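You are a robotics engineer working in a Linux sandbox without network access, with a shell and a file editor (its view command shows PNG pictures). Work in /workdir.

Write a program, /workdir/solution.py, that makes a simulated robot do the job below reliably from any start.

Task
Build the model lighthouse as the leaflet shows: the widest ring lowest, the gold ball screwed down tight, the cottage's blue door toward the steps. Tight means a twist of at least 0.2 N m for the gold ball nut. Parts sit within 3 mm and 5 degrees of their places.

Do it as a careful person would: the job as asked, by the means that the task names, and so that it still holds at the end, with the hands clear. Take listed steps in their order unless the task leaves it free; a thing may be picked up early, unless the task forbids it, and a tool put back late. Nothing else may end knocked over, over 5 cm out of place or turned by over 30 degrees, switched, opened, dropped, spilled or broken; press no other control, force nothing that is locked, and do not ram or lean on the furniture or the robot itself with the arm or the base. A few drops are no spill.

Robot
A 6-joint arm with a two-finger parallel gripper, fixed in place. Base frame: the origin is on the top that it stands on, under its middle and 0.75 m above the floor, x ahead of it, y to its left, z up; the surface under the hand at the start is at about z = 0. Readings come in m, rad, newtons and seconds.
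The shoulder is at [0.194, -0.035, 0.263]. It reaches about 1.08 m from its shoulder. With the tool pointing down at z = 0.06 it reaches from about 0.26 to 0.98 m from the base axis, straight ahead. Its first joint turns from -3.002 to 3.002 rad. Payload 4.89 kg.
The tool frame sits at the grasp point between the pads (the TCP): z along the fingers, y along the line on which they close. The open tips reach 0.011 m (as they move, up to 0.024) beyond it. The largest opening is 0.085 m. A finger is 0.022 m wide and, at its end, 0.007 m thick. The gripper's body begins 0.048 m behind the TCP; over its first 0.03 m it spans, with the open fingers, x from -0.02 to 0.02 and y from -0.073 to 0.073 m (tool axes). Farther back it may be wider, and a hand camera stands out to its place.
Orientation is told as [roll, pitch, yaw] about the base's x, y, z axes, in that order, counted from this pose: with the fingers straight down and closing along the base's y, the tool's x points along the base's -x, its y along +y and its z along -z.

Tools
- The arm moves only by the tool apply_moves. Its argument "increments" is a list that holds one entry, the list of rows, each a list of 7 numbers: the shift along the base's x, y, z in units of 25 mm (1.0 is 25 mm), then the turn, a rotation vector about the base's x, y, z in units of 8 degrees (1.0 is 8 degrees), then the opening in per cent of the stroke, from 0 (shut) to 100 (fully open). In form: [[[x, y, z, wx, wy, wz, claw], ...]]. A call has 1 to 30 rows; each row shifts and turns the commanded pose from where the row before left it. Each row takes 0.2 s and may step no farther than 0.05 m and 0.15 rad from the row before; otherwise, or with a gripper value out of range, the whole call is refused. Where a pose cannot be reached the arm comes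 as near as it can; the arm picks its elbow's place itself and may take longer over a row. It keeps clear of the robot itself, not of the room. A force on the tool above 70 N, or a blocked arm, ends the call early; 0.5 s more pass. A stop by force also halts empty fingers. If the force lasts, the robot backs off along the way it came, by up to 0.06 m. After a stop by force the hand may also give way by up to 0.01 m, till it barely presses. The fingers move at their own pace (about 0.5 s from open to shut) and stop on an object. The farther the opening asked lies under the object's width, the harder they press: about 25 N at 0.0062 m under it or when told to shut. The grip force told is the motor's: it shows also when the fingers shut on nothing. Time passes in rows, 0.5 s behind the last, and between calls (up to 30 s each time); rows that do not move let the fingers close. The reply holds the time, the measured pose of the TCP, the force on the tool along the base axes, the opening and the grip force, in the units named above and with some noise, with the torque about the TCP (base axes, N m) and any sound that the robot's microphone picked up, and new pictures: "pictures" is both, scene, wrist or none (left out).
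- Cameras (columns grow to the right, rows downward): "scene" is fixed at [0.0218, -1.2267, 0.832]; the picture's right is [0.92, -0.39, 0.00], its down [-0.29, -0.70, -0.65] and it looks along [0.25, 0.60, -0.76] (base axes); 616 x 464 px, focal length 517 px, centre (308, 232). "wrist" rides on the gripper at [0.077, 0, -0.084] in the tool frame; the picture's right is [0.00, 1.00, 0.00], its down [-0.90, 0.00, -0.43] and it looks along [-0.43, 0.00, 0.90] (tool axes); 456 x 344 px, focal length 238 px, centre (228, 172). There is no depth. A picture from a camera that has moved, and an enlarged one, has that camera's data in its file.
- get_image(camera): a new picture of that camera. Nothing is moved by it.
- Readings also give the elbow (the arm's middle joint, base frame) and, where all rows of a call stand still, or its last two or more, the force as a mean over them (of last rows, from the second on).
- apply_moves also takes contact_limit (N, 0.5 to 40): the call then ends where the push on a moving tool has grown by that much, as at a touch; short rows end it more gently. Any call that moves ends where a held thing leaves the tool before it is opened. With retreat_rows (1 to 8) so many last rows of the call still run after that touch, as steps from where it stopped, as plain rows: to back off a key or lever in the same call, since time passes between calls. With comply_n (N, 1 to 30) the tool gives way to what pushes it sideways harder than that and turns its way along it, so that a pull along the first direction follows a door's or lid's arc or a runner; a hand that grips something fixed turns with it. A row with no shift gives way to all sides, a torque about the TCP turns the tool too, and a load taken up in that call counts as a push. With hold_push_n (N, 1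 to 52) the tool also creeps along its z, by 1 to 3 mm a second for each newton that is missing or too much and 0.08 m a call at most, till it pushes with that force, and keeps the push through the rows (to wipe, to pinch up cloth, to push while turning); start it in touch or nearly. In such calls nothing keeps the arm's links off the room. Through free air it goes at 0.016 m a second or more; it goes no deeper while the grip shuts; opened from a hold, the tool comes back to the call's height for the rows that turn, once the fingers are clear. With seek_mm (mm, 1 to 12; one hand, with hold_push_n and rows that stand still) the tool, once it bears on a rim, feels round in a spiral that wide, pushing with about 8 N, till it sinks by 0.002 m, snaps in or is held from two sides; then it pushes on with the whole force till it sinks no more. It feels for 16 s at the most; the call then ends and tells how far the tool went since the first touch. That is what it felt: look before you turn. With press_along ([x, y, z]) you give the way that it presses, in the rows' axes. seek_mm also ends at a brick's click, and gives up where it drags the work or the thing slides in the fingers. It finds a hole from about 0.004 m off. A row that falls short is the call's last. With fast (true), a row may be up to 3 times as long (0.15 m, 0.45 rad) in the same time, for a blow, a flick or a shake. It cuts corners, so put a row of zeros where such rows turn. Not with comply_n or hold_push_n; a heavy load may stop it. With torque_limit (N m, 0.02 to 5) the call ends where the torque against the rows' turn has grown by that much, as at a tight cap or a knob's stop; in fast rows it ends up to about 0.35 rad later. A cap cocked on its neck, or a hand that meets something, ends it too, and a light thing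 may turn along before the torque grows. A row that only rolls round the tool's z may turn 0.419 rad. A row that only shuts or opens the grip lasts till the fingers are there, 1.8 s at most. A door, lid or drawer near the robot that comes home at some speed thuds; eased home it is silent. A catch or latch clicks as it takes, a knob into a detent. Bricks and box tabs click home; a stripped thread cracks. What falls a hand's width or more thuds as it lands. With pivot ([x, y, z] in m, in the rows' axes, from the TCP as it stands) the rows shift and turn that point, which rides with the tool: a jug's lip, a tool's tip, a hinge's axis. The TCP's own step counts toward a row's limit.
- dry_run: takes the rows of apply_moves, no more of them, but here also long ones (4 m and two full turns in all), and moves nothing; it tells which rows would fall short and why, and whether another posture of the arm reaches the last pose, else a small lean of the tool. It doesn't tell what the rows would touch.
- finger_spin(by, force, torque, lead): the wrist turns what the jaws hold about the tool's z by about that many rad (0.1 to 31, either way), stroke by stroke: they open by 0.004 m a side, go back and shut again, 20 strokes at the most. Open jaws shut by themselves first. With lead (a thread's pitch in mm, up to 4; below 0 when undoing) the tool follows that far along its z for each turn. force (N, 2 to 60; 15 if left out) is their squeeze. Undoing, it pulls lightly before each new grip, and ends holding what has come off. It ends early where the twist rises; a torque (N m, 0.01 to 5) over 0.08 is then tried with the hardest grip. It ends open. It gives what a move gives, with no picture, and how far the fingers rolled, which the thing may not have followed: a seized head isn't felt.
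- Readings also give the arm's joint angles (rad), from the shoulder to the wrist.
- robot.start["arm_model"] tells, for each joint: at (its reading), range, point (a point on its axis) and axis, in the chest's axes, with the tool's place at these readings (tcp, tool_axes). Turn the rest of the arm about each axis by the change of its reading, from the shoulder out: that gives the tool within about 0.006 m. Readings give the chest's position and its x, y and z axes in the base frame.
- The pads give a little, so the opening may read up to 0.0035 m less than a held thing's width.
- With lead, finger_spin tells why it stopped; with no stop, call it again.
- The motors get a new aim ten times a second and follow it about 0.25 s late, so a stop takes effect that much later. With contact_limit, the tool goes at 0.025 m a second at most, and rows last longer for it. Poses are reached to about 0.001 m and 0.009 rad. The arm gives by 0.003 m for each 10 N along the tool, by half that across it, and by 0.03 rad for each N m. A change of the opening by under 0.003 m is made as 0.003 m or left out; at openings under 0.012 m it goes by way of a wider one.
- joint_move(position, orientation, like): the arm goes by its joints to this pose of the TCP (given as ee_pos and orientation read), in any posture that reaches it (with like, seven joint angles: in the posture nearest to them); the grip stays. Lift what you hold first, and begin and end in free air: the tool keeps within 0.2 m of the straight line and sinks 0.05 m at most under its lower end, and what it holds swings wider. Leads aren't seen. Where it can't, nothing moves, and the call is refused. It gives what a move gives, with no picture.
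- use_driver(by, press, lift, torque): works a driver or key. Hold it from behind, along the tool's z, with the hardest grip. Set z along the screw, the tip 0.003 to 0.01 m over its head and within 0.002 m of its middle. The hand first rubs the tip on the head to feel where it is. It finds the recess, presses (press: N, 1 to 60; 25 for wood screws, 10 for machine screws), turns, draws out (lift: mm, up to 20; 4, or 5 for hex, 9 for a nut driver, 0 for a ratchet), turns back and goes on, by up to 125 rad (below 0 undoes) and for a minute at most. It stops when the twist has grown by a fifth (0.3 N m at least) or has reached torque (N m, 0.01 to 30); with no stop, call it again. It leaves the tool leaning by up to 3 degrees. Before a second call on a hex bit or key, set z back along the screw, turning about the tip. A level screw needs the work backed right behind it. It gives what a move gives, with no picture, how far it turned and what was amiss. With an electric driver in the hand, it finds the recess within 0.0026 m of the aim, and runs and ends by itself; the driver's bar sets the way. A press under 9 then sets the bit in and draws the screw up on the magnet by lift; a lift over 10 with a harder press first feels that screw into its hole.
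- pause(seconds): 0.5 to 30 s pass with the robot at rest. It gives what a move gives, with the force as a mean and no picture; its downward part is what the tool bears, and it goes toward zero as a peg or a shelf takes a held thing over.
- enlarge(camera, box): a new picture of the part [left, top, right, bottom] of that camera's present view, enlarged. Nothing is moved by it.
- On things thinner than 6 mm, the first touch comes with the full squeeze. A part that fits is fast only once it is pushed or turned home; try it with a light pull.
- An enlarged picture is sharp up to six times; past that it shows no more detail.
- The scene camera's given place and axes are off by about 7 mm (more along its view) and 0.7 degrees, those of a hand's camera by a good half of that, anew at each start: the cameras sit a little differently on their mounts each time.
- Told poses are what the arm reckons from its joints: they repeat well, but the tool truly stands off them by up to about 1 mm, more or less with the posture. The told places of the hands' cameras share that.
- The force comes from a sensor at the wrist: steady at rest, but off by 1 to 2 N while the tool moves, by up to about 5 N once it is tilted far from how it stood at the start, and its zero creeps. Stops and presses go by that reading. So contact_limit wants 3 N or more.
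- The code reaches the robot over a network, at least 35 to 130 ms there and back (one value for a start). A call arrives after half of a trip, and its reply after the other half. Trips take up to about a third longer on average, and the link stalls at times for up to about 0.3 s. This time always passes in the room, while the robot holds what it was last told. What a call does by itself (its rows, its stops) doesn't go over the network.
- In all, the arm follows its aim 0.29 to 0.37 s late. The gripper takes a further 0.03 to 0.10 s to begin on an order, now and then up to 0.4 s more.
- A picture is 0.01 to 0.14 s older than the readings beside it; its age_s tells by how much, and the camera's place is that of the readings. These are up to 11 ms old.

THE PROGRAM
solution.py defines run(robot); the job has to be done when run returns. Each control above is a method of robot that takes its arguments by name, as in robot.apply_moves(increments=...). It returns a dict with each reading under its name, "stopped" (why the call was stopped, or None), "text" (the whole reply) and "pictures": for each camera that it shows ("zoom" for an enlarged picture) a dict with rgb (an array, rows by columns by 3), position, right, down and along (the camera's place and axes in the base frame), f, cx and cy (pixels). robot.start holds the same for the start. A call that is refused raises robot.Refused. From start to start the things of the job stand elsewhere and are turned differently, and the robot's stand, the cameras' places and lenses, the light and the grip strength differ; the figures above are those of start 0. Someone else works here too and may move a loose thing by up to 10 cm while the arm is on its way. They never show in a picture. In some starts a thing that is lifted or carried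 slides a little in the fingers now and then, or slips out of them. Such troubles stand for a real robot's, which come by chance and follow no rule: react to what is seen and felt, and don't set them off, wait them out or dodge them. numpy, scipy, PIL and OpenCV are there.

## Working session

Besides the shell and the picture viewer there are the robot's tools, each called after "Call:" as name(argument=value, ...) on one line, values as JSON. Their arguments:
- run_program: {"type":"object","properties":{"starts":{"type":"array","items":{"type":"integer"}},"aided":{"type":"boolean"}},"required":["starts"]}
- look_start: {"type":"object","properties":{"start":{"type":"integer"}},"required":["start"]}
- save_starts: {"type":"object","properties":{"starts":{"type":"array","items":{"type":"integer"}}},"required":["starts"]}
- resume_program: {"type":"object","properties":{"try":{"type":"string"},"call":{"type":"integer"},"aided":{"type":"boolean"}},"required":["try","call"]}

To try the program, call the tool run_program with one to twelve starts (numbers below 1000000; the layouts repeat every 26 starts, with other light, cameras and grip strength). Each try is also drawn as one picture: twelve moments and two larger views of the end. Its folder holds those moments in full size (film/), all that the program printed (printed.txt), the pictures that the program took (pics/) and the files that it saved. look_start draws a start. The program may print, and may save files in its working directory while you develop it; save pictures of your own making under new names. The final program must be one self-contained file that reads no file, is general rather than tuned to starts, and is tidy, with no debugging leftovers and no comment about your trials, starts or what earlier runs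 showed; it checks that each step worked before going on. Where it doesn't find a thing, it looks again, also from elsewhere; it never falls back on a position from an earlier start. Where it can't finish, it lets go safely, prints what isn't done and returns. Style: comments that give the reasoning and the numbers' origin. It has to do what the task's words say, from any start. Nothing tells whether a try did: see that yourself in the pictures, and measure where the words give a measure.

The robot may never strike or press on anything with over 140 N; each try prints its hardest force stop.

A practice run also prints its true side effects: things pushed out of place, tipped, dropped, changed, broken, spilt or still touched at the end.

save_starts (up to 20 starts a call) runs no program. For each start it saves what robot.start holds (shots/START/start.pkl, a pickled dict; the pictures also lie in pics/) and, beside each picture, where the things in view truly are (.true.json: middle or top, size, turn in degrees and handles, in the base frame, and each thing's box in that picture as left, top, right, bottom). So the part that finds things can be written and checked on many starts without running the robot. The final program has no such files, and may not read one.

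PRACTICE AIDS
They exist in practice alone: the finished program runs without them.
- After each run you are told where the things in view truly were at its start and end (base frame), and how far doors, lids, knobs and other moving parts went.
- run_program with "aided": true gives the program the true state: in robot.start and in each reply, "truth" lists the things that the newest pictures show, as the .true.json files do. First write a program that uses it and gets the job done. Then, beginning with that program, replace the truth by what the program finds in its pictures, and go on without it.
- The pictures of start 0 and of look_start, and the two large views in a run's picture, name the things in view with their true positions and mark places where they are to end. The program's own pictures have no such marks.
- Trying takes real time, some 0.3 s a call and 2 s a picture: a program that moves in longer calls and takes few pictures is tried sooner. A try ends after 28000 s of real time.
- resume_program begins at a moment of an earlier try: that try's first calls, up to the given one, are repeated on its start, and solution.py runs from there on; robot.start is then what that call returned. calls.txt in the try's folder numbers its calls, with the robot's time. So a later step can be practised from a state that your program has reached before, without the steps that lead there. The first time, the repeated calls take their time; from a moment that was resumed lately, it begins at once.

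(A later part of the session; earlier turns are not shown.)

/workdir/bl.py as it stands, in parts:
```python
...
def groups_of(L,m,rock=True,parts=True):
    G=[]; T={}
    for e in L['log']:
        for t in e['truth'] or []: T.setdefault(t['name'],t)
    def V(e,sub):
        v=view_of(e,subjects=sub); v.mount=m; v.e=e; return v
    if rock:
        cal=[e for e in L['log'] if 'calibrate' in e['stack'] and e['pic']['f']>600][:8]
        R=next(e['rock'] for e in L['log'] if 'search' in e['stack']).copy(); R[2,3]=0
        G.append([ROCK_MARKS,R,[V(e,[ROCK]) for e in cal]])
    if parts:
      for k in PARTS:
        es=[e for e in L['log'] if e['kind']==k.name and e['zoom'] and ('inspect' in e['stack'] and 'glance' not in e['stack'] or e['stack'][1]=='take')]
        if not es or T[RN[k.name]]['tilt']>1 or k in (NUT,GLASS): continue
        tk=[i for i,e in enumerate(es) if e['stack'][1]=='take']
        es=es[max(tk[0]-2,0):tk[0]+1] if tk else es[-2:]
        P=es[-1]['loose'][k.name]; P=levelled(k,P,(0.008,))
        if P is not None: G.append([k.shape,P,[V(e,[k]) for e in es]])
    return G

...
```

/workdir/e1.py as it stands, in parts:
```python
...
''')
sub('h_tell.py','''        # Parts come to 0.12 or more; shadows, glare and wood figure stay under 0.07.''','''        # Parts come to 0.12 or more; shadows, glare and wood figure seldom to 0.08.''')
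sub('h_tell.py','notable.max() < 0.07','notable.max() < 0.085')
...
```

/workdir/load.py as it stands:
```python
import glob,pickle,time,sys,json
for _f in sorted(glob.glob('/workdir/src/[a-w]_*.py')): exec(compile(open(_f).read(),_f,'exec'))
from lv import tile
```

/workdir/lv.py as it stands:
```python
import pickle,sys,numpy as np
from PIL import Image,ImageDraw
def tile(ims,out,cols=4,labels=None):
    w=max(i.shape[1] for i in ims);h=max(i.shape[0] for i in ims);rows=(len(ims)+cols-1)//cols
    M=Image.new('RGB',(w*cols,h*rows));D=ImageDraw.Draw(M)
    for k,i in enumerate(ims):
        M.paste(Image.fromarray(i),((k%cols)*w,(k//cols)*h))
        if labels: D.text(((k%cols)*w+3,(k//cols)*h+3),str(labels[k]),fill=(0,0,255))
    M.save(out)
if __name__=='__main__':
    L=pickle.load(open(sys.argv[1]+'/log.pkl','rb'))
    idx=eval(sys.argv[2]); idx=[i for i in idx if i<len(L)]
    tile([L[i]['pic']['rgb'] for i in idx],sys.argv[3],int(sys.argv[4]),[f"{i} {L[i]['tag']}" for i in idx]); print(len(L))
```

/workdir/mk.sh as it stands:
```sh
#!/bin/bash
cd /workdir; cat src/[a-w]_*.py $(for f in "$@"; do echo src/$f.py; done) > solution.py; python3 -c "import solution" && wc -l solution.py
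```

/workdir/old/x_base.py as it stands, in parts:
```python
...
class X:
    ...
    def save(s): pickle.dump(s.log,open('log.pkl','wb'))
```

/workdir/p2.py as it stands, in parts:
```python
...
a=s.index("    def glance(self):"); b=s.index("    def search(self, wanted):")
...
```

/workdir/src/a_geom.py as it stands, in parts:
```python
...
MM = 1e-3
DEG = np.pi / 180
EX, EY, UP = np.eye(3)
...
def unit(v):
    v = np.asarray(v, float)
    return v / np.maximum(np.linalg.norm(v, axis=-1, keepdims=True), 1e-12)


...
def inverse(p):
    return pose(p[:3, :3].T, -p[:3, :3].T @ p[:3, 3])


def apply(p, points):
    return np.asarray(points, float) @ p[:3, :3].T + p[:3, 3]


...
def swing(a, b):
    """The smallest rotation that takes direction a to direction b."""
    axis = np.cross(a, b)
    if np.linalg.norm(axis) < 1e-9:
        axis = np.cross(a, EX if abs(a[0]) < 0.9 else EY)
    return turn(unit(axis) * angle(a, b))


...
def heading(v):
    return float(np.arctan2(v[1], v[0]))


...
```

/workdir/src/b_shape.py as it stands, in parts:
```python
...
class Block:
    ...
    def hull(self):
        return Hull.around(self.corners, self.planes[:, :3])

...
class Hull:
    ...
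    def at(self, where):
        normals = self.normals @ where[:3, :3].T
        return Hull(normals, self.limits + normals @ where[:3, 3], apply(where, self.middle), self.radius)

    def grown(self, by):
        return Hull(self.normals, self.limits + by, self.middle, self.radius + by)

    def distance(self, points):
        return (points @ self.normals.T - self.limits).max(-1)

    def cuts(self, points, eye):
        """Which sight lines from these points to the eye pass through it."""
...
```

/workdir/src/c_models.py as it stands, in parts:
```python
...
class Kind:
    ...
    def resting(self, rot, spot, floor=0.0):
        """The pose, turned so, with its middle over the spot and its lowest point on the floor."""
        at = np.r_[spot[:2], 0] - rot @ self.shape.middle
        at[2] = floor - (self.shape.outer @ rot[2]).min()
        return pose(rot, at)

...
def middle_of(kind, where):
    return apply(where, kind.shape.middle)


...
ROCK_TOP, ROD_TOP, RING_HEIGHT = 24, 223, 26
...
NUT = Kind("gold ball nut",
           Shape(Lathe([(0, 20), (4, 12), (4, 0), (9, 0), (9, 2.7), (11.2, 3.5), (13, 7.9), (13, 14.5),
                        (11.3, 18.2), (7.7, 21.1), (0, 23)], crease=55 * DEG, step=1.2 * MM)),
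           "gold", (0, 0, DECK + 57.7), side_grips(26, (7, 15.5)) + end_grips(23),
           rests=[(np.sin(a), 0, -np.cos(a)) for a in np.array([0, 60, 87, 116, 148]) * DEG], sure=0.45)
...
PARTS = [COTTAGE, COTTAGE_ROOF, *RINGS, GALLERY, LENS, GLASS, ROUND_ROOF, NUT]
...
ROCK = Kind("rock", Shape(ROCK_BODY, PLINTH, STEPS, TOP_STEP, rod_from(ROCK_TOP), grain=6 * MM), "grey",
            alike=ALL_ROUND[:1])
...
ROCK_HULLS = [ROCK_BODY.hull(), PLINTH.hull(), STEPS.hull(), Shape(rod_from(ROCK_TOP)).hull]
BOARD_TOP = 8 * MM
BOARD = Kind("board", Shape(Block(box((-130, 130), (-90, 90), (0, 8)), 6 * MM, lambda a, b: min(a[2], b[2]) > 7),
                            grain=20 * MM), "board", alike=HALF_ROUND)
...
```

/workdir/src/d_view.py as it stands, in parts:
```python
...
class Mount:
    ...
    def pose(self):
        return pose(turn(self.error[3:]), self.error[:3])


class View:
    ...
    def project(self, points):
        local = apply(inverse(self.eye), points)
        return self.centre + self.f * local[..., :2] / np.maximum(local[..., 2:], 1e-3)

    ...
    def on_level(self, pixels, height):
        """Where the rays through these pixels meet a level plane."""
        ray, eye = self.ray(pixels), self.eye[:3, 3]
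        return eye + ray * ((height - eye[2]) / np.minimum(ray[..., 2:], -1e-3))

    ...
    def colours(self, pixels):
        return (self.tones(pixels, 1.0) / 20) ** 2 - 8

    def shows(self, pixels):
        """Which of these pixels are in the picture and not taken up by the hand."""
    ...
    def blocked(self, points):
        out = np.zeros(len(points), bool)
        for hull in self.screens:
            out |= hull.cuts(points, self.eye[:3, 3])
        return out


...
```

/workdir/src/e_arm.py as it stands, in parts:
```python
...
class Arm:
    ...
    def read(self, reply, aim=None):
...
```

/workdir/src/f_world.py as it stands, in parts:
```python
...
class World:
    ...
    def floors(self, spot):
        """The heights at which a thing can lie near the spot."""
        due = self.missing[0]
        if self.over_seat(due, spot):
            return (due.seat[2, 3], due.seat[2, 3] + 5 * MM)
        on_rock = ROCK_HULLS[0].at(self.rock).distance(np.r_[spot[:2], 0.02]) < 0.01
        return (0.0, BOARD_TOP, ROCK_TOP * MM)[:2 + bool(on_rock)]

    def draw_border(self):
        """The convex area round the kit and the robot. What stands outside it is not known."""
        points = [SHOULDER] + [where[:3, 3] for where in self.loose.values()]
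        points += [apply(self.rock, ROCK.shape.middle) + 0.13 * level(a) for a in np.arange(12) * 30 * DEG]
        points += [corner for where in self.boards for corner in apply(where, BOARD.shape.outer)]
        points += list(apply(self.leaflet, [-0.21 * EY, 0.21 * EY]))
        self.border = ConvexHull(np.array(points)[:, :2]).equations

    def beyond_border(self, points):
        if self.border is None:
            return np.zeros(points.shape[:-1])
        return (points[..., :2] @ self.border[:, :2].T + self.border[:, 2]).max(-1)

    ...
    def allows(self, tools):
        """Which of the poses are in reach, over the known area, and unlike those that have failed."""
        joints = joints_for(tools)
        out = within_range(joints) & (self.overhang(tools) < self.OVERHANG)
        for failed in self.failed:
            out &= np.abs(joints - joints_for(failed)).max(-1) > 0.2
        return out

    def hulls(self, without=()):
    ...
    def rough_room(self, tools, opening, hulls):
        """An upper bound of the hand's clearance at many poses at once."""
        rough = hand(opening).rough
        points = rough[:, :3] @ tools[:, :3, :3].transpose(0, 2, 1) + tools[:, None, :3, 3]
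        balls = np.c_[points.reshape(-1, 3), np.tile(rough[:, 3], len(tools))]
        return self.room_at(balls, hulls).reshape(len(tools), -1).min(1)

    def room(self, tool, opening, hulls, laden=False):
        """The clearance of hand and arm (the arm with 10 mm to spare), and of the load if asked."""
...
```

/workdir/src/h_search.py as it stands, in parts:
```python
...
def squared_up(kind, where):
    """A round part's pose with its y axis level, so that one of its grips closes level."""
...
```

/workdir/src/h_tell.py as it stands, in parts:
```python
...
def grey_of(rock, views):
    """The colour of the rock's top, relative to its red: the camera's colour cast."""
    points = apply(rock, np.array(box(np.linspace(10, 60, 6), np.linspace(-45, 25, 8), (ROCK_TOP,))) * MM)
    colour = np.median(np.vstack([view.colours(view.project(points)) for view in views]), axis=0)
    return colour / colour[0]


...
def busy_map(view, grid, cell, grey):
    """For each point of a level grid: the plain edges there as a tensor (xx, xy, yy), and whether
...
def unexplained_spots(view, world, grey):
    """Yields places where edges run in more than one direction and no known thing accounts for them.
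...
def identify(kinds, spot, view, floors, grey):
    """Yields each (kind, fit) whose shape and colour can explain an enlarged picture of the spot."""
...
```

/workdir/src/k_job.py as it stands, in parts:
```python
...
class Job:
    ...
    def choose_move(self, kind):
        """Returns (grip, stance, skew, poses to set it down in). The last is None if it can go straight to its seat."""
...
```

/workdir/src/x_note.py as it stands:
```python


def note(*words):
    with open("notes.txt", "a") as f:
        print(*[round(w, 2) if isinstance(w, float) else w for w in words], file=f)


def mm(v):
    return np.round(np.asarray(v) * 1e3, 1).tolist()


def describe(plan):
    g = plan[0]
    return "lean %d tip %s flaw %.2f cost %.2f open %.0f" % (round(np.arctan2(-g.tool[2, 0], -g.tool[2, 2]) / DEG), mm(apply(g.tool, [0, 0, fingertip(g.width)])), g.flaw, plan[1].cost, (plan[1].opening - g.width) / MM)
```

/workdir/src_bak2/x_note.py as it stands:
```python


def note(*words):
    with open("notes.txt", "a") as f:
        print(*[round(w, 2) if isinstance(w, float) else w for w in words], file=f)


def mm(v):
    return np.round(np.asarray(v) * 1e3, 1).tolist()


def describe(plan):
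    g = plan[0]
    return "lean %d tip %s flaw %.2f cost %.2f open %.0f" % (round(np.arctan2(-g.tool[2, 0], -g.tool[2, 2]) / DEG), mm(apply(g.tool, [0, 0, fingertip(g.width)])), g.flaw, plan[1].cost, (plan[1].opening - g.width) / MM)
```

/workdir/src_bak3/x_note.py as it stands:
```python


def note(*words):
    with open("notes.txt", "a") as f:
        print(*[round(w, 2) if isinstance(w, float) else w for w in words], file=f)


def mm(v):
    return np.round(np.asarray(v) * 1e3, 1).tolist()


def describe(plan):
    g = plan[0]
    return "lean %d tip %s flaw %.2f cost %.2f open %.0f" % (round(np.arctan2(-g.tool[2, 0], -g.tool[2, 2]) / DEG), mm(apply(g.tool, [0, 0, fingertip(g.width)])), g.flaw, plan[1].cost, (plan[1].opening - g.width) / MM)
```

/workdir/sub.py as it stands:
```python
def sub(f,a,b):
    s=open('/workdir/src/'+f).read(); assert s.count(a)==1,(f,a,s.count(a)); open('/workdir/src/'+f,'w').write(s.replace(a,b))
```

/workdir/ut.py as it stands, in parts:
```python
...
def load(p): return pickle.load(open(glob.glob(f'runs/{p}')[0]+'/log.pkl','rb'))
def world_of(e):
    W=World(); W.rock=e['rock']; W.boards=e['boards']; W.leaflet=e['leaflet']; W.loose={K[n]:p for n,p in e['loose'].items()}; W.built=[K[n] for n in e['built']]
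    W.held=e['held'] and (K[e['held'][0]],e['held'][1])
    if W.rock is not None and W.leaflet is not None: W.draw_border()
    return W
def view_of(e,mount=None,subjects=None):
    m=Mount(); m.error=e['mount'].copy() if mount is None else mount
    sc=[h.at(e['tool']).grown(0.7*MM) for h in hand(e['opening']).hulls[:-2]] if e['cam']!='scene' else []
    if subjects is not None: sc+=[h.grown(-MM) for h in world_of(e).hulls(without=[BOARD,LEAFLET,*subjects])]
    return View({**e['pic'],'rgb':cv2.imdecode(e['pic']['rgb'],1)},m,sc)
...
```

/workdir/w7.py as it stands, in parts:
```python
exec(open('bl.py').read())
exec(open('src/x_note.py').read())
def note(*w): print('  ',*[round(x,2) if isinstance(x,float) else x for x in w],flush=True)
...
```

```bash
cd /workdir && cat ut.py && grep -n "" runs/021_start155/notes.txt | tail -70 | cut -c1-220
```

```text
exec(open('load.py').read())
np.set_printoptions(precision=3,suppress=True,linewidth=170)
K={k.name:k for k in PARTS}
NAMES={'widest white tower ring':RINGS[0],'wide red tower ring':RINGS[1],'middle white tower ring':RINGS[2],'narrow red tower ring':RINGS[3],'narrowest white tower ring':RINGS[4],'gallery':GALLERY,'yellow lens':LENS,'lantern glass':GLASS,'round red roof':ROUND_ROOF,'white cottage':COTTAGE,'cottage roof':COTTAGE_ROOF,'gold ball nut':NUT}
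def load(p): return pickle.load(open(glob.glob(f'runs/{p}')[0]+'/log.pkl','rb'))
def world_of(e):
    W=World(); W.rock=e['rock']; W.boards=e['boards']; W.leaflet=e['leaflet']; W.loose={K[n]:p for n,p in e['loose'].items()}; W.built=[K[n] for n in e['built']]
    W.held=e['held'] and (K[e['held'][0]],e['held'][1])
    if W.rock is not None and W.leaflet is not None: W.draw_border()
    return W
def view_of(e,mount=None,subjects=None):
    m=Mount(); m.error=e['mount'].copy() if mount is None else mount
    sc=[h.at(e['tool']).grown(0.7*MM) for h in hand(e['opening']).hulls[:-2]] if e['cam']!='scene' else []
    if subjects is not None: sc+=[h.grown(-MM) for h in world_of(e).hulls(without=[BOARD,LEAFLET,*subjects])]
    return View({**e['pic'],'rgb':cv2.imdecode(e['pic']['rgb'],1)},m,sc)
def tpose(t): return pose(turn(UP*t['yaw']*DEG),[*t['centre'][:2],0])
def truth_of(s):
    T={}
    for f in glob.glob(f'shots/{s%26}/pics/*.true.json'):
        j=json.load(open(f))
        for t in (j if isinstance(j,list) else j['things']): T[t['name']]=t
    return T
class A: pass
def fake_eyes(L,e,W):
    arm=A(); arm.aim=arm.tool=e['tool']; arm.opening=e['opening']; arm.robot=A(); arm.robot.start=L['start']
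    def follow(path): arm.aim=arm.tool=path[-1]; arm.path=path
    arm.follow=follow
    return Eyes(arm,W)
def draw(v,shape,where,col=(0,255,0),im=None):
    im=v.rgb.clip(0,255).astype(np.uint8).copy() if im is None else im
    p,_=shape.edges(apply(inverse(where),v.eye[:3,3]))
    for x,y in v.project(apply(where,p)):
        if 0<=x<im.shape[1]-1 and 0<=y<im.shape[0]-1: im[int(round(y)),int(round(x))]=col
    return im
DATA=sorted((p[5:-10] for p in glob.glob('runs/01[56]_start*/truth.pkl')),key=lambda p:int(p[-2:]))
def truth_in(p): return pickle.load(open(f'runs/{p}/truth.pkl','rb'))
def true_leaflet(T):
    t=T['lighthouse leaflet']; return pose(turn(UP*(t['yaw']+90)*DEG),[*t['centre'][:2],0])@pose(None,[-0.0965,0,0])
def true_rock(T): return tpose(T['grey model rock'])@pose(None,[-0.044,0.0176,0])
def true_boards(T): return [tpose(t)@pose(turn(UP*np.pi/2*(t['size'][0]<0.2))) for n,t in T.items() if 'board' in n]
671:  spot [512.8, -482.9] []
672:  spot [578.5, -522.8] []
673:  spot [472.8, -562.8] []
674:  spot [564.2, -484.3] []
675:  spot [511.4, -518.5] []
676:  spot [275.9, -515.7] []
677:  scan [418.9, -507.9] 396 0
678:  scan [373.4, -333.4] 356 0
679:  spot [240.0, -980.8] []
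680:  scan [359.9, -831.4] 325 0
681:  scan [480.7, -635.1] 305 0
682:  scan [427.9, -405.2] 282 0
683:  spot [297.5, -994.9] []
684:  spot [123.6, -1004.9] []
685:  spot [89.4, -993.5] []
686:  scan [129.1, -963.2] 262 0
687:  scan [58.1, -250.8] 231 0
688:  scan [265.4, -798.7] 226 0
689:  spot [281.7, -1049.2] []
690:  spot [154.8, -1040.6] []
691:  spot [305.9, -1024.9] []
692:  scan [90.0, -923.2] 222 0
693:  spot [236.4, -170.8] []
694:  scan [232.5, -205.3] 189 0
695:  spot [576.6, -551.1] []
696:  scan [473.4, -579.6] 182 0
697:  scan [130.0, -884.1] 178 0
698:  scan [375.2, -175.3] 134 0
699:  spot [455.4, -973.5] []
700:  spot [403.1, -982.0] []
701:  spot [377.7, -1017.3] []
702:  spot [270.4, -1014.5] []
703:  spot [431.4, -983.4] []
704:  scan [389.9, -974.0] 117 0
705:  scan [-21.8, -329.0] 111 0
706:  spot [400.8, -1065.1] []
707:  spot [407.9, -1036.9] []
708:  spot [326.0, -1058.1] []
709:  scan [429.0, -1014.0] 96 0
710:  spot [96.9, -172.9] []
711:  spot [121.1, -191.4] []
712:  scan [113.5, -243.5] 90 0
713:  spot [395.2, -1004.1] []
714:  scan [294.5, -1020.4] 75 0
715:  scan [471.6, -737.8] 73 0
716:  scan [273.4, -87.2] 51 0
717:  scan [397.9, -262.5] 42 0
718:  spot [430.1, -1042.9] []
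719:  spot [345.7, -1052.9] []
720:  scan [468.1, -1054.0] 28 0
721:  spot [428.8, -1080.4] []
722:  spot [464.6, -1038.9] []
723:  spot [348.7, -1077.5] []
724:  spot [383.1, -1050.4] []
725:  spot [434.6, -1101.9] []
726:  scan [523.5, -1046.7] 20 0
727:  spot [320.8, -999.5] []
728:  spot [349.6, -1021.1] []
729:  spot [234.3, -1016.8] []
730:  scan [160.0, -1026.8] 19 0
731:  spot [535.1, -491.7] []
732:  scan [524.2, -279.8] 16 0
733:  scan [266.1, -31.8] 6 0
734:  scan [485.3, -927.7] 5 0
735:  scan [554.4, -1110.3] 2 0
736:  scan [507.1, -1093.9] 1 0
737:  spot [438.2, -1016.0] []
738:  spot [473.3, -1009.0] []
739:  scan [570.7, -1063.0] 0 0
740:MISHAP call 1322 not to be found: gold ball nut
```

```bash
cd /workdir && grep -n "== gold" runs/021_start155/notes.txt; awk '/== gold/{f=1} f' runs/021_start155/notes.txt | head -70 | cut -c1-240; ls -la runs/021_start155; cat w9.py | head -40
```

```text
184:== gold ball nut call 408 t 763.3
== gold ball nut call 408 t 763.3
  spot [287.7, -864.5] [('gold ball nut', 0.97, True)]
inspect gold ball nut 0.81 [272.1, -852.7, 19.4] tilt 0.0 [-0.1, 0.5, -0.4]
   vs truth [1.1, 0.3, -0.6] tilt 0
plan gold ball nut 0.9 0.0 lean 0 tip [0.0, 0.0, 5.0] flaw 0.00 cost 0.02 open 12
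  before 0.91 0.91 [-0.3, 0.2, 0.5] 0.0
  shut 25.2 26.0 24.6 [0.1, -0.6, 1.0] [0.6, 0.2, -0.3]
  first 0.88 [1.6, 0.1, -2.1] depth -2.6 [0.5 2.4 0. ]
  hold 0.74 0.95 [-1.2, 0.1, 0.9] across 0.4 turned 9.48 opening 25.2
  sight 0.85 0.75 [-0.0, 0.4, 2.2] 0.0 [-0.6, 0.1, 0.9]
  hold 0.88 0.88 [0.0, -0.0, 0.0] across 0.0 turned 0.0 opening 25.2
  hold 0.8 0.8 [0.0, -0.0, 0.0] across 0.1 turned 0.0 opening 25.2
  down True left 2.0 [-0.4, -0.3] [-0.2, -1.1, 1.5] 25.2
   #438 the grip shut on nothing
   #438 ['heard: thud']
  spin [-0.9, 2.9, 7.1] ['strokes: 2', 'stopped: the grip shut on nothing'] 831.5
  seated 0.2 0.92 [1.0, 0.6, -0.2] 17.56 17.56
  scan [149.0, -599.7] 739 0
  scan [141.8, -544.3] 660 0
  spot [104.5, -988.6] []
  scan [124.5, -670.6] 612 0
  scan [171.8, -686.9] 589 0
  scan [158.1, -497.0] 563 0
  scan [188.1, -639.7] 551 0
  spot [450.1, -978.6] []
  spot [421.2, -998.8] []
  scan [170.0, -845.0] 464 0
  scan [72.7, -361.7] 394 0
  scan [-23.6, -487.1] 380 0
  spot [528.4, -542.4] []
  spot [567.5, -494.6] []
  spot [509.6, -516.3] []
  spot [589.2, -551.1] []
  scan [488.9, -611.4] 352 0
  scan [194.5, -774.2] 342 0
  scan [419.8, -428.8] 310 0
  spot [186.9, -331.4] []
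  scan [263.5, -268.9] 234 0
  spot [129.9, -1005.5] []
  spot [386.3, -1002.6] []
  spot [164.7, -1005.5] []
  scan [208.2, -964.1] 169 0
  scan [470.7, -816.8] 153 0
  spot [534.1, -494.2] []
  spot [506.6, -555.0] []
  scan [497.9, -508.8] 139 0
  spot [168.2, -176.6] [('gold ball nut', 0.48, True)]
  scan [82.6, -179.9] 115 1
  spot [118.1, -222.5] []
inspect gold ball nut 0.18 [175.9, -175.5, 17.6] tilt 82.56 [-0.5, -0.1, 0.1]
  scan [149.0, -599.7] 618 0
  scan [54.5, -567.0] 561 0
  scan [251.7, -608.8] 491 0
  scan [132.7, -647.0] 475 0
  spot [511.0, -491.6] []
  scan [269.0, -482.5] 409 0
  scan [173.6, -528.8] 400 0
  scan [217.2, -861.4] 317 0
  scan [442.5, -516.1] 265 0
  spot [362.6, -1005.1] []
  spot [203.3, -774.8] []
  scan [336.3, -823.2] 219 0
  scan [-40.0, -534.3] 213 0
  scan [137.3, -939.5] 187 0
  scan [335.2, -214.4] 107 0
  spot [234.5, -349.1] []
  scan [331.7, -530.6] 100 0
  spot [339.0, -1000.5] []
  scan [114.6, -852.3] 98 0
  spot [338.1, -765.3] []
total 22268
drwxr-xr-x  4 agent agent     4096 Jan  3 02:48 .
drwxr-xr-x 66 agent agent     4096 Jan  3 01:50 ..
-rw-r--r--  1 agent agent    30345 Jan  1  1970 calls.txt
drwxr-xr-x  2 agent agent     4096 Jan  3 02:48 film
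-rw-r--r--  1 agent agent  1464282 Jan  1  1970 film.png
-rw-r--r--  1 agent agent 21060875 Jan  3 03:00 log.pkl
-rw-r--r--  1 agent agent    26944 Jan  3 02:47 notes.txt
drwxr-xr-x  2 agent agent    65536 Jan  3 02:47 pics
-rw-r--r--  1 agent agent      276 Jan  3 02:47 printed.txt
-rw-r--r--  1 agent agent   122546 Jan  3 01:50 solution.py
import glob,re,collections
D=collections.defaultdict(list)
for f in sorted(glob.glob('runs/0[12]*_start*/notes.txt')):
    cur=None; plan=None
    for l in open(f):
        if l.startswith('=='): cur=l[3:].split(' call')[0]
        if l.startswith('plan'): plan=int(re.search(r'lean (\S+)',l)[1]); first=True
        m=re.match(r'  (down|rubs) .*left (\S+)',l)
        if m and first: D[(cur,plan)].append(float(m[2])); first=False
for k in sorted(D): print(k,[round(x) for x in D[k]])
```

```bash
cd /workdir && cat > w8.py <<'E'
exec(open('bl.py').read())
L=load('021_start155')
es=[e for e in L['log'] if e['n']>438 and not e['zoom']]
print(len(es),[e['n'] for e in es[:12]])
ims=[]
nut=np.array([0.160,-0.550,0.036])
for e in es[:9]:
    v=view_of(e); im=v.rgb.astype(np.uint8).copy(); p=v.project(nut)
    cv2.circle(im,tuple(int(x) for x in p),22,(0,255,0),1); ims.append(im)
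    print(e['n'],p,[ (t['name'],t['centre']) for t in e['truth'] or [] if 'nut' in t['name']])
Image.fromarray(np.vstack([np.hstack(ims[i:i+3]) for i in (0,3,6)])).save('v/a.png')
E
OMP_NUM_THREADS=1 timeout 300 python3 w8.py
```

```text
33 [446, 448, 450, 453, 455, 457, 459, 463, 465, 467, 473, 475]
446 [238.452  67.225] [('gold ball nut', [0.16, -0.55, 0.036])]
448 [183.711 121.186] [('gold ball nut', [0.16, -0.55, 0.036])]
450 [260.473 -13.794] [('gold ball nut', [0.16, -0.55, 0.036])]
453 [210.757 -30.569] [('gold ball nut', [0.16, -0.55, 0.036])]
455 [214.888 149.874] [('gold ball nut', [0.16, -0.55, 0.036])]
457 [202.489  34.622] [('gold ball nut', [0.16, -0.55, 0.036])]
459 [ 191.055 -326.184] [('gold ball nut', [0.16, -0.55, 0.036])]
463 [309.347 254.603] [('gold ball nut', [0.16, -0.55, 0.036])]
465 [270.83  258.817] [('gold ball nut', [0.16, -0.55, 0.036])]
```

View /workdir/v/a.png

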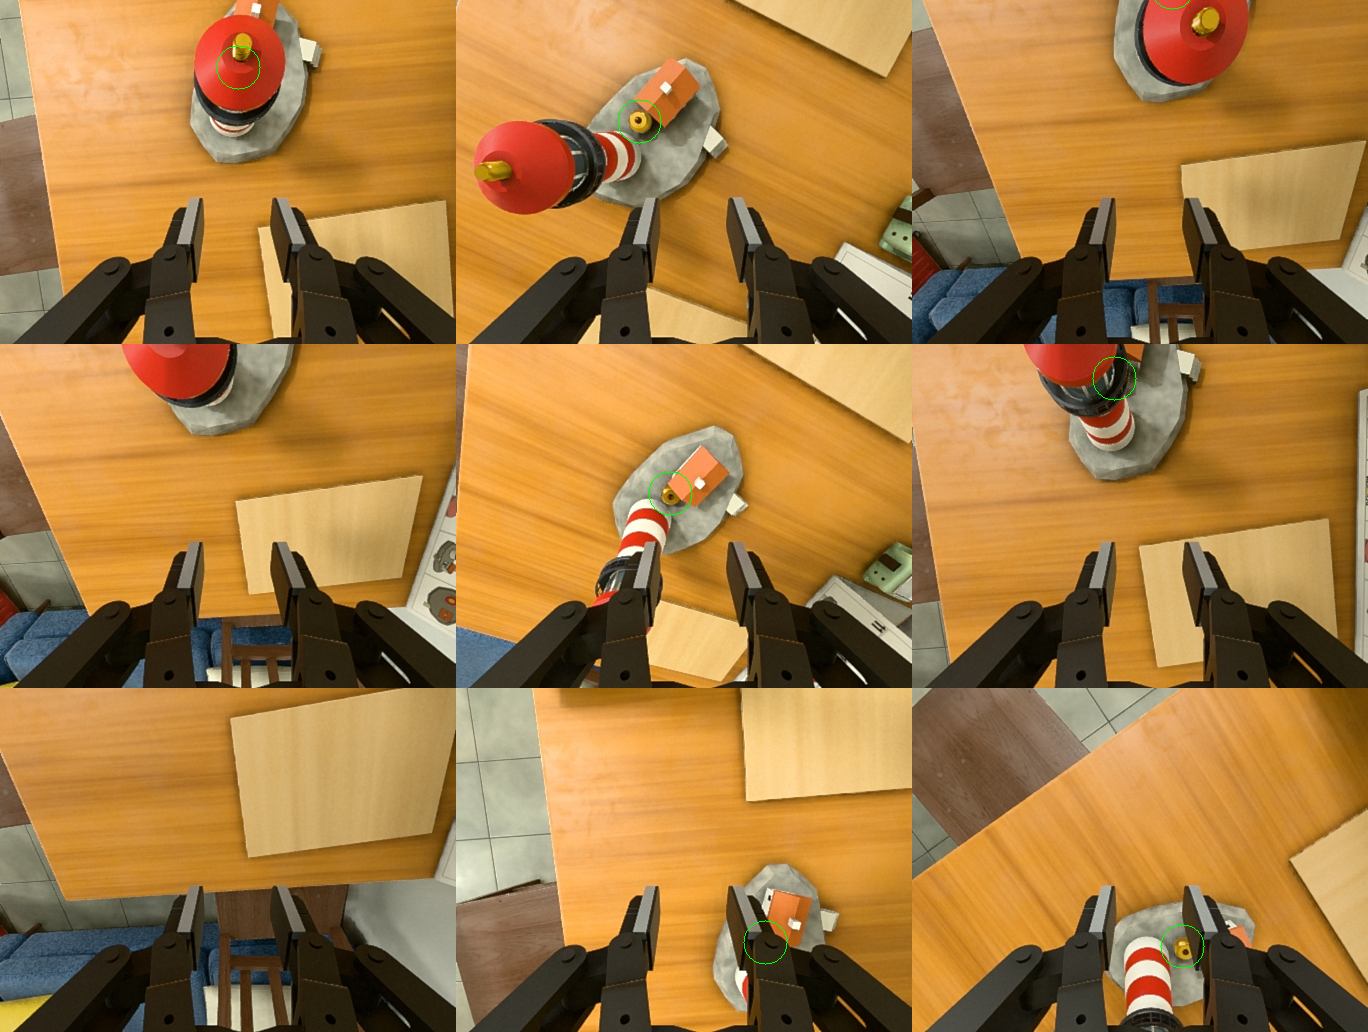

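```bash
cd /workdir && cat > w8.py <<'E'
exec(open('bl.py').read())
L=load('021_start155')
es=[e for e in L['log'] if e['n']>438 and not e['zoom']]
nut=np.array([0.160,-0.550,0.036])
cal=[e for e in L['log'] if 'calibrate' in e['stack']][0:6:2]
grey=grey_of(es[0]['rock'],[view_of(e) for e in cal]); print(grey)
ims=[]
for e in es:
    world=world_of(e); view=view_of(e,subjects=[])
    if view.blocked(nut[None])[0] or not view.shows(view.project(nut[None]))[0]: continue
    cell, count, eye = 1.5 * MM, 480, view.eye[:3, 3]
    steps = (np.arange(count) - count // 2) * cell
    grid = (view.on_level(view.centre * [1, 0.65], BOARD_TOP + MM)+ np.stack(np.broadcast_arrays(steps[:, None], steps, 0), -1))
    busy = busy_map(view, grid, cell, grey)
    coarse = grid[1::3, 1::3].reshape(-1, 3)
    def fine(mask): return np.kron(mask.reshape(count // 3, -1), np.ones((3, 3), bool))
    def hidden(points, hulls): return np.any([hull.grown(5 * MM).cuts(points, eye) for hull in hulls], axis=0)
    rock = [hull.at(world.rock) for hull in ROCK_HULLS]
    on_rock = hidden(coarse, rock[:1])
    busy[..., 3] *= ~fine(on_rock)
    ignored = on_rock & (rock[0].distance(view.on_level(view.project(coarse), ROCK_TOP * MM) - 0.02 * UP) > -0.019)
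    ignored |= hidden(coarse, rock[1:]) | (world.beyond_border(coarse) > 0.13) | (unit(eye - coarse)[:, 2] < 0.6)
    free = ~fine(ignored | hidden(coarse, world.hulls(without=[BOARD, ROCK])))
    xx, xy, yy, plain = np.moveaxis(cv2.GaussianBlur(busy * free[..., None], (0, 0), 0.013 / cell), -1, 0)
    notable = free * ((xx + yy) / 2 - np.hypot((xx - yy) / 2, xy) + 0.15 * plain)
    g=view.on_level(view.project(nut),BOARD_TOP+MM); d=np.linalg.norm(grid-g,axis=2)<0.015
    print(e['n'],'free',free[d].mean().round(2),'notable',notable[d].max().round(3),'elev',unit(eye-nut)[2].round(2))
    i,j=np.unravel_index(np.linalg.norm(grid-g,axis=2).argmin(),free.shape)
    im=view.colours(view.project(grid)).clip(0,255); im[~free]*=0.5
    im=np.pad(im,((100,100),(100,100),(0,0)))[i+20:i+180,j+20:j+180]
    ims.append(cv2.resize(im.astype(np.uint8),(320,320)))
Image.fromarray(np.hstack(ims[:4])).save('v/a.png')
E
OMP_NUM_THREADS=1 timeout 300 python3 w8.py
```

```text
[1.    0.993 0.853]
448 free 0.0 notable 0.0 elev 0.98
455 free 0.0 notable 0.0 elev 0.93
504 free 0.0 notable 0.0 elev 0.98
506 free 0.0 notable 0.0 elev 0.99
508 free 0.0 notable 0.0 elev 0.94
512 free 0.0 notable 0.0 elev 0.92
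515 free 0.0 notable 0.0 elev 0.99
531 free 0.0 notable 0.0 elev 0.82
```

View /workdir/v/a.png

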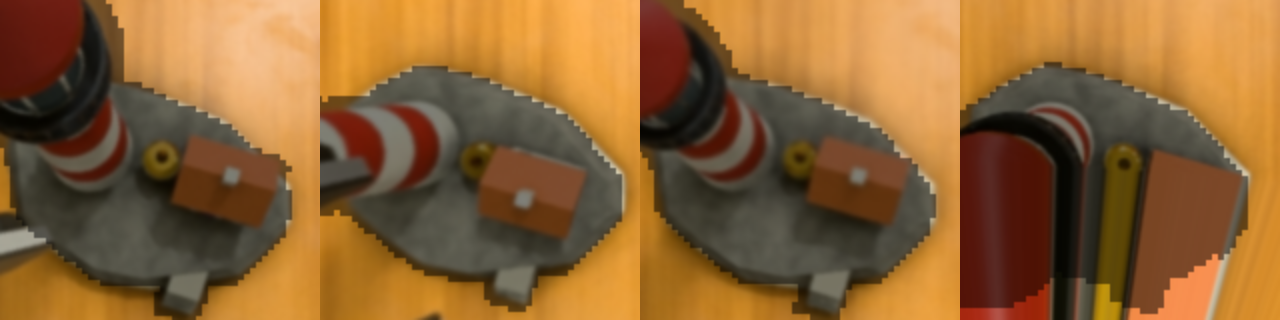

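```bash
cd /workdir && rm -rf src_bak4 && cp -r src src_bak4 && python3 - <<'E'
from sub import sub
sub('h_tell.py','''    ignored = on_rock & (rock[0].distance(view.on_level(view.project(coarse), ROCK_TOP * MM) - 0.02 * UP) > -0.019)
''','''    half_way_down = view.on_level(view.project(coarse), ROCK_TOP * MM) - ROCK_TOP / 2 * MM * UP
    ignored = on_rock & (rock[0].distance(half_way_down) > (1 - ROCK_TOP / 2) * MM)
''')
E
./mk.sh x_note y_dev
cat > w8.py <<'E'
exec(open('bl.py').read())
import sys
for run in sys.argv[1:]:
    L=load(run)
    es=[e for e in L['log'] if not e['zoom'] and 'glance' in e['stack']]
    cal=[e for e in L['log'] if 'calibrate' in e['stack']][0:6:2]
    grey=grey_of(es[0]['rock'],[view_of(e) for e in cal])
    for e in es[:45]:
        world=world_of(e); view=view_of(e,subjects=[])
        c=apply(world.rock,[0.04,-0.02,0.024])
        if not view.shows(view.project(c[None]))[0]: continue
        sp=[s for s in unexplained_spots(view,world,grey) if np.linalg.norm((s-c)[:2])<0.12]
        print(run,e['n'],len(e['built']),[mm(apply(inverse(world.rock),s)[:2]) for s in sp])
E
OMP_NUM_THREADS=1 timeout 500 python3 w8.py 021_start155 021_start138 021_start146
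```

```text
2362 solution.py
021_start155 29 0 []
021_start155 347 9 []Traceback (most recent call last):
  File "/workdir/w8.py", line 13, in <module>
    print(run,e['n'],len(e['built']),[mm(apply(inverse(world.rock),s)[:2]) for s in sp])
                                      ^^
NameError: name 'mm' is not defined. Did you mean: 'MM'?
```

```bash
cd /workdir && cat load.py; sed -i 's/^import sys/import sys\nmm=lambda v: np.round(np.asarray(v)*1e3).tolist()/' w8.py; OMP_NUM_THREADS=1 timeout 500 python3 w8.py 021_start155 021_start138 021_start146 021_start56 021_start145 021_start132
```

```text
import glob,pickle,time,sys,json
for _f in sorted(glob.glob('/workdir/src/[a-w]_*.py')): exec(compile(open(_f).read(),_f,'exec'))
from lv import tile
021_start155 29 0 []
021_start155 347 9 []
021_start155 448 11 [[46.0, 9.0], [37.0, -31.0], [72.0, -40.0]]
021_start155 455 11 [[37.0, 2.0]]
021_start155 457 11 [[70.0, -35.0], [4.0, -47.0]]
021_start155 465 11 []
021_start155 475 11 [[66.0, -35.0]]
021_start155 504 11 [[40.0, 10.0], [69.0, -40.0], [2.0, -56.0]]
021_start155 508 11 [[55.0, 7.0], [68.0, -36.0], [1.0, -45.0]]
021_start155 510 11 [[2.0, -47.0]]
021_start155 512 11 [[41.0, 13.0], [35.0, -31.0], [-1.0, -48.0], [69.0, -39.0]]
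021_start155 515 11 [[46.0, 8.0], [1.0, -48.0], [70.0, -39.0]]
021_start155 517 11 [[5.0, -44.0]]
021_start155 531 11 [[67.0, -35.0]]
021_start138 29 0 []
021_start138 308 8 []
021_start56 29 0 []
021_start56 443 11 [[24.0, 78.0]]
021_start145 129 2 []
021_start132 37 0 []
021_start132 109 4 []
021_start132 396 10 []
021_start132 409 10 []
021_start132 412 10 []
021_start132 422 10 [[65.0, 14.0]]
021_start132 424 10 []
021_start132 442 10 []
```

```bash
cd /workdir && cat > w8.py <<'E'
exec(open('bl.py').read())
exec(open('src/x_note.py').read().replace('with open("notes.txt", "a") as f:','for f in [sys.stdout]:'))
L=load('021_start155')
e=[e for e in L['log'] if e['n']==448][0]
W=world_of(e); W.draw_border()
cal=[e for e in L['log'] if 'calibrate' in e['stack']][0:6:2]
grey=grey_of(e['rock'],[view_of(e) for e in cal])
view=view_of(e,subjects=PARTS)
sp=apply(W.rock,[0.046,0.009,0.02])
for k,one in identify([NUT],sp,view,W.floors(sp),grey): print(k,one.score,mm(middle_of(k,one.pose)),one.pose[2,2])
J=Job.__new__(Job); J.world=W
for rest in NUT.rests:
  for at in ([0.160,-0.550],apply(W.rock,[0,-0.046,0]),apply(W.rock,[0.095,-0.037,0]),apply(W.rock,[-0.043,0,0])):
    W.loose[NUT]=squared_up(NUT,NUT.resting(swing(rest,-UP),np.array(at),0.024))
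    t=time.time()
    try: J.choose_move(NUT)
    except Mishap as m: print(m)
    print('   ',round(time.time()-t,1))
E
OMP_NUM_THREADS=1 timeout 500 python3 w8.py
```

```text
(no output)
```

```bash
cd /workdir && (OMP_NUM_THREADS=1 timeout 200 python3 -u w8.py; echo rc $?)
```

```text
no grip can reach it
    58.6
restage [320.0, -714.1, 0.0] gold ball nut 0.9 0.0 lean 35 tip [5.8, 0.0, 9.4] flaw 0.61 cost 0.50 open 12
    2.0
restage [342.4, -388.1, 0.0] gold ball nut 0.9 0.0 lean -15 tip [-0.2, 0.0, 6.4] flaw 0.13 cost 0.36 open 12
    0.7
restage [320.0, -714.1, 0.0] gold ball nut 0.9 0.0 lean 25 tip [0.7, 0.0, 7.5] flaw 0.52 cost 1.22 open 12
    1.7
no grip can reach it
    91.0
restage [320.0, -714.1, 0.0] gold ball nut 0.9 0.0 lean 0 tip [0.0, 0.0, 7.0] flaw 0.22 cost 0.51 open 12
    0.5
restage [342.4, -388.1, 0.0] gold ball nut 0.9 0.0 lean -50 tip [-7.3, 0.0, 13.4] flaw 0.74 cost 0.78 open 12
    1.7
rc 124
```

```bash
cd /workdir && cat > w8.py <<'E'
exec(open('bl.py').read())
exec(open('src/x_note.py').read().replace('with open("notes.txt", "a") as f:','for f in [sys.stdout]:'))
L=load('021_start155')
e=[e for e in L['log'] if e['n']==448][0]
W=world_of(e); W.draw_border()
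print(mm(W.rock[:3,3]),heading(W.rock[:3,0])/DEG,[t for t in e['truth'] if t['name'] in('grey model rock','gold ball nut','cottage roof')])
at=np.array([0.160,-0.550]); print(mm(apply(inverse(W.rock),[*at,0])))
where=W.loose[NUT]=squared_up(NUT,NUT.resting(np.eye(3),at,0.024))
hulls=W.hulls(without=[NUT]); res=[]
for g in NUT.grips:
    tools=where@NUT.alike@g.tool
    ok=W.allows(tools)&(tools[:,2,2]<0.1)
    if not ok.any(): continue
    r=W.rough_room(tools[ok],g.width+5*MM,hulls); k=r.argmax()
    res.append((r[k],g,tools[ok][k]))
res.sort(key=lambda x:-x[0])
for r,g,t in res[:8]:
    print(mm(r),round(np.arctan2(-g.tool[2, 0], -g.tool[2, 2]) / DEG),round(g.flaw,2),mm(W.room(t,g.width+5*MM,hulls)),[mm(W.room(t,g.width+5*MM,[h])) for h in hulls])
E
OMP_NUM_THREADS=1 timeout 500 python3 -u w8.py
```

```text
[149.0, -599.7, 0.0] 70.91847812104567 [{'name': 'grey model rock', 'centre': [0.179, -0.563, 0.112], 'size': [0.221, 0.15, 0.223], 'yaw': 72.0, 'tilt': 0, 'foot_top_z': [0.0, 0.223]}, {'name': 'cottage roof', 'centre': [0.178, -0.511, 0.065], 'size': [0.058, 0.044, 0.033], 'yaw': 74.0, 'tilt': 0, 'foot_top_z': [0.048, 0.081]}, {'name': 'gold ball nut', 'centre': [0.16, -0.55, 0.036], 'size': [0.026, 0.026, 0.023], 'yaw': -139.0, 'tilt': 180, 'foot_top_z': [0.024, 0.047]}]
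[50.6, 5.9, 0.0]
-5.0 15 1.48 -6.3 [30.0, 30.0, 30.0, -0.9, -5.0, 6.7, 6.7, 9.0, 16.9, -1.9, -6.3, 11.7, 2.6, 5.2, 8.6, 9.4, 30.0, 15.0, 30.0]
-5.1 15 1.78 -8.7 [30.0, 30.0, 30.0, 3.6, -3.1, 2.0, 2.9, 4.2, 12.2, -5.1, -8.7, 7.5, -2.0, 0.9, 9.9, 13.0, 30.0, 10.3, 30.0]
-5.4 25 0.52 -10.3 [22.4, 22.4, 22.4, -5.3, -10.3, 2.9, 8.9, 13.3, 20.3, 13.3, 9.0, 22.4, 18.6, 22.4, -1.6, 8.7, 22.4, 22.4, 22.4]
-6.2 -35 0.61 -12.9 [20.9, 20.9, 20.9, -6.2, -12.9, 3.7, 13.5, 18.4, 20.9, 11.9, -0.2, 18.1, 9.4, 9.1, -3.1, 6.9, 20.9, 20.9, 20.9]
-6.2 25 0.52 -9.1 [24.4, 24.4, 24.4, -3.7, -9.1, 2.9, 8.9, 11.9, 21.8, 13.3, 8.4, 24.4, 18.0, 24.4, 0.4, 9.6, 24.4, 24.4, 24.4]
-6.4 15 0.81 -6.4 [30.0, 30.0, 30.0, -0.9, -6.4, 6.7, 6.7, 9.0, 16.2, -1.9, -5.3, 13.0, 3.6, 6.6, 6.6, 8.2, 30.0, 15.0, 30.0]
-6.4 -35 0.61 -12.7 [22.9, 22.9, 22.9, -6.2, -12.7, 3.7, 12.9, 17.9, 22.9, 13.3, -0.2, 18.1, 9.4, 9.1, -1.1, 8.0, 22.9, 22.9, 22.9]
-6.4 35 0.61 -12.7 [22.9, 22.9, 22.9, -6.2, -12.7, 3.7, 12.8, 17.9, 22.9, 22.9, 22.9, 22.9, 22.9, 22.9, -1.1, 7.8, 22.9, 22.9, 22.9]
```

```bash
cd /workdir && python3 w9.py | cut -c1-200; grep -h "set down\|in the way" runs/02[01]_*/notes.txt | cut -c1-120; grep -n -B12 -A3 "in the way" runs/021_start138/notes.txt | cut -c1-200 | head -120
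```

```text
('cottage', -15) [2, 2, 1]
('cottage', 0) [6, 0, -1, 0, 0, 0, 0, 1, 1, 1, 1, 2, 1, 1, 1, 2, 2, 0, 0, 1, 1, 1, 1, 1, 0, 0, 1, 1, 1, 1]
('cottage', 15) [1, 1, 1, 1]
('cottage roof', 0) [1, 1]
('cottage roof', 15) [0, 3, 0, 0, 1, 2, 1, 1, 1, 2, 0, 1, 1, 1, 1, 1, 0, 1, 0, 1, 1]
('cottage roof', 20) [0, 1]
('cottage roof', 25) [0, 1, 1, 1, 1, 1, 2, 1, 1]
('gallery', -65) [70]
('gallery', -50) [70, 68, 61, 55, 56, 45]
('gallery', -42) [23, 2, 70, 55, 70, 53, 50, 1, 56, 1, 70]
('gallery', -25) [-1, 56]
('gallery', 0) [2]
('gallery', 15) [1, 1, 0, 1, 0, 0, 1, 1, 2, 0]
('gallery', 42) [1, 69]
('gold ball nut', 0) [6, 1, 1, 0, 2, 1, 2, 1, 5, 1, 0, 0, 3, 5, 0, -1, 0, 5, 3, -1, 2, 1, 5, -2, 2, 5, 6, 4, 2, 1, 0]
('lantern glass', -15) [1]
('lantern glass', 0) [3, 4, 3, 3, 3, 3, 3, 3, 3, 2, 2, 3, 2]
('lantern glass', 15) [10, 4, -2, 4, 3, 4, 3, 2, 4, 2, 2, 2, 2, 2, 2, 2, 3, 2]
('lens', 0) [50, 15, 49, 4, 3, 10, 39, 2, 2, 47, 2, 2, 0, 2, 1, 1, 2, 2, 1, 1, 47, 2, 1, 47, 2, 2]
('lens', 15) [1, 3, 9, 1]
('lens', 50) [60]
('lens', 65) [62]
('middle white ring', 35) [150, 134, 1, 149, 1, 148, 148, 1, 118, 149, 1, 147, 0, 148, 148, 100, 147, 134, 38, 138, 147, 131, 146, 1, 67, 147, 134, 126, 99, 40, 139, 0, 148, 95]
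('narrow red ring', -25) [38, 0, 106, 85, 0, -1, 107, 0, 0, 0, 107, 107, 0, 2, 12, 119, 3, 105, 120, 106, 95, 106, 106, 0, 1, 0, -1, 106, 0, 0, 107, 0, 1, 0]
('narrowest white ring', -25) [89, 1, 81, 82, 1, 2, 1, 2, 2, 82, 2, 1, 2, 2, 2, 1, 1, 1, 2, 82, 82, 2, 1, 1, 1, 1, 1, 1, 2, 1, 2, 2]
('narrowest white ring', 35) [81, 96]
('round roof', 0) [1, 1, 2, 2, 2, 1, 2, 1, 1, 1, 0, 1, 1, 0, 0, 0, 0, 2, 1, 0, 0, 1, 2, 1, 1, 0, 1]
('round roof', 25) [30]
('round roof', 35) [33]
('round roof', 50) [31, 29, 30]
('wide red ring', -50) [0, 159, 0, 174, 0, 0, 171, 158, 159, 98, 159, -1, 173, 172, 0, 158]
('wide red ring', 35) [176, 124, 157, 1, 173, 160, 1, 163, 160, 0, 114, 2, 173, 126, 152, 175, 173, 160]
('widest white ring', -50) [184, 188, 200, 1, 186, 200, 178, 109, 199, 0]
('widest white ring', 35) [201, 186, 1, 200, 186, 1, 200, 186, 1, 0, 182, 200, 186, 199, 1, 180, 199, 178, 0, 182, 200, 199, 1, 185]
  set down [-0.6, -0.6, 1.6] [0.3, 0.2, 2.6]
  set down [0.5, 0.1, 2.4] [0.8, -0.7, 2.2]
  set down [-0.8, -0.6, 1.8] [-1.0, 0.9, 0.7]
  set down [0.6, 0.3, 2.8] [-3.8, -2.6, -0.3]
  set down [0.5, 0.3, 2.1] [1.3, 0.3, 0.7]
  set down [0.7, -0.2, -0.4] [1.0, -1.1, 1.7]
  set down [0.3, -0.1, 0.1] [-0.1, -0.3, 0.3]
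  set down [0.0, -0.8, 2.0] [1.1, -0.3, 0.5]
  set down [-0.1, 0.6, -0.1] [1.0, 3.3, -2.7]
  set down [0.3, -0.2, 1.3] [2.5, 0.9, 3.0]
  set down [0.5, 0.7, 1.6] [-1.3, 0.8, 0.7]
  set down [-0.2, -0.4, 1.0] [2.0, -1.1, 4.7]
  set down [0.0, -0.6, -0.3] [1.0, 0.6, -0.1]
  set down [-0.4, -0.6, 0.3] [-2.6, -3.2, 0.6]
  set down [-0.6, -0.2, -0.8] [1.4, 0.2, 0.9]
  set down [0.4, 0.1, 1.4] [0.2, -0.3, 0.4]
  set down [0.7, 0.0, 2.8] [-0.2, 0.5, 1.7]
  set down [-0.0, 0.2, -0.4] [0.7, 1.1, 0.8]
  set down [-0.1, -0.2, 0.1] [0.0, -0.5, 0.7]
  set down [0.1, -0.5, 1.2] [0.2, -0.9, 2.1]
  set down [0.1, -0.3, 0.3] [0.7, 0.5, 1.3]
  set down [0.0, -0.3, 10.9] [-1.3, -1.0, 0.3]
MISHAP call 231 something is in the way of setting it down
  set down [0.4, -0.0, 1.0] [-1.2, -1.1, 0.5]
  set down [-0.8, -0.1, 32.8] [0.9, -1.9, -3.0]
MISHAP call 418 something is in the way of setting it down
  set down [0.0, -0.0, 30.1] [0.8, -1.9, -2.8]
MISHAP call 424 something is in the way of setting it down
  set down [-0.1, 0.3, 27.4] [0.9, -1.4, -2.3]
MISHAP call 430 something is in the way of setting it down
  set down [0.4, -0.5, 19.8] [0.7, -2.0, -3.2]
MISHAP call 436 something is in the way of setting it down
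  set down [0.4, 0.0, 8.1] [0.8, -1.2, -1.5]
  set down [-0.1, -0.3, 0.2] [0.6, -0.3, 1.0]
  set down [0.3, -0.2, 2.5] [1.1, 0.9, 1.4]
  set down [0.3, 0.1, 2.7] [0.8, -1.0, 0.3]
  set down [-0.0, 0.2, 39.3] [0.4, -0.5, 1.1]
MISHAP call 427 something is in the way of setting it down
  set down [0.1, -0.7, -5.4] [0.9, -0.5, 0.2]
  set down [-0.3, -0.3, 0.6] [2.4, 0.7, 2.7]
178-  down True left 27.0 [-1.7, 3.4] [0.5, -2.0, -1.3] 48.0
179-  hold 0.34 0.37 [0.3, 0.4, -0.5] across 0.4 turned 0.44 opening 48.0
180-   #399 TRUTH moved grey model rock [0.094, -0.637, 0.112] -> [0.091, -0.631, 0.112] yaw -27.0 -33.0 tilt 0
181-  seek it sank and bears again, or is held from two sides; the commanded pose i left 24.1 [-2.2, 9.0] [2.9, 0.8, 0.5] 46.4
182-  down True left 24.1 [-2.1, 9.0] [0.9, -3.0, -1.4] 46.4
183-  hold 0.01 0.35 [-0.6, -0.0, -2.7] across 2.1 turned 0.85 opening 46.4
184-  seek it sank and bears again, or is held from two sides; the commanded pose i left 26.4 [-2.2, 9.4] [2.7, -6.3, -3.5] 46.4
185-  down True left 26.2 [-2.1, 9.4] [1.3, -2.4, -1.0] 46.4
186-  hold 0.34 0.38 [1.0, 0.2, -1.8] across 0.4 turned 1.05 opening 46.4
187-MISHAP call 412 it did not go down onto its seat
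188-  hold 0.34 0.41 [1.1, -0.2, -1.9] across 0.4 turned 0.7 opening 46.4
189-  set down [-0.8, -0.1, 32.8] [0.9, -1.9, -3.0]
190:MISHAP call 418 something is in the way of setting it down
191-  hold 0.35 0.41 [0.7, 0.0, -1.5] across 0.3 turned 0.97 opening 46.4
192-  set down [0.0, -0.0, 30.1] [0.8, -1.9, -2.8]
193:MISHAP call 424 something is in the way of setting it down
194-  hold 0.34 0.4 [0.9, 0.2, -2.1] across 0.6 turned 1.16 opening 46.4
195-  set down [-0.1, 0.3, 27.4] [0.9, -1.4, -2.3]
196:MISHAP call 430 something is in the way of setting it down
197-  hold 0.34 0.4 [0.8, 0.1, -1.9] across 0.5 turned 1.16 opening 46.4
198-  set down [0.4, -0.5, 19.8] [0.7, -2.0, -3.2]
199:MISHAP call 436 something is in the way of setting it down
200-  hold 0.37 0.44 [0.8, 0.1, -1.8] across 0.5 turned 0.99 opening 46.4
201-  set down [0.4, 0.0, 8.1] [0.8, -1.2, -1.5]
202-   #441 TRUTH moved round red roof [0.21, -0.45, 0.021] -> [0.21, -0.45, 0.011] yaw -71.0 -75.0 tilt 0
```

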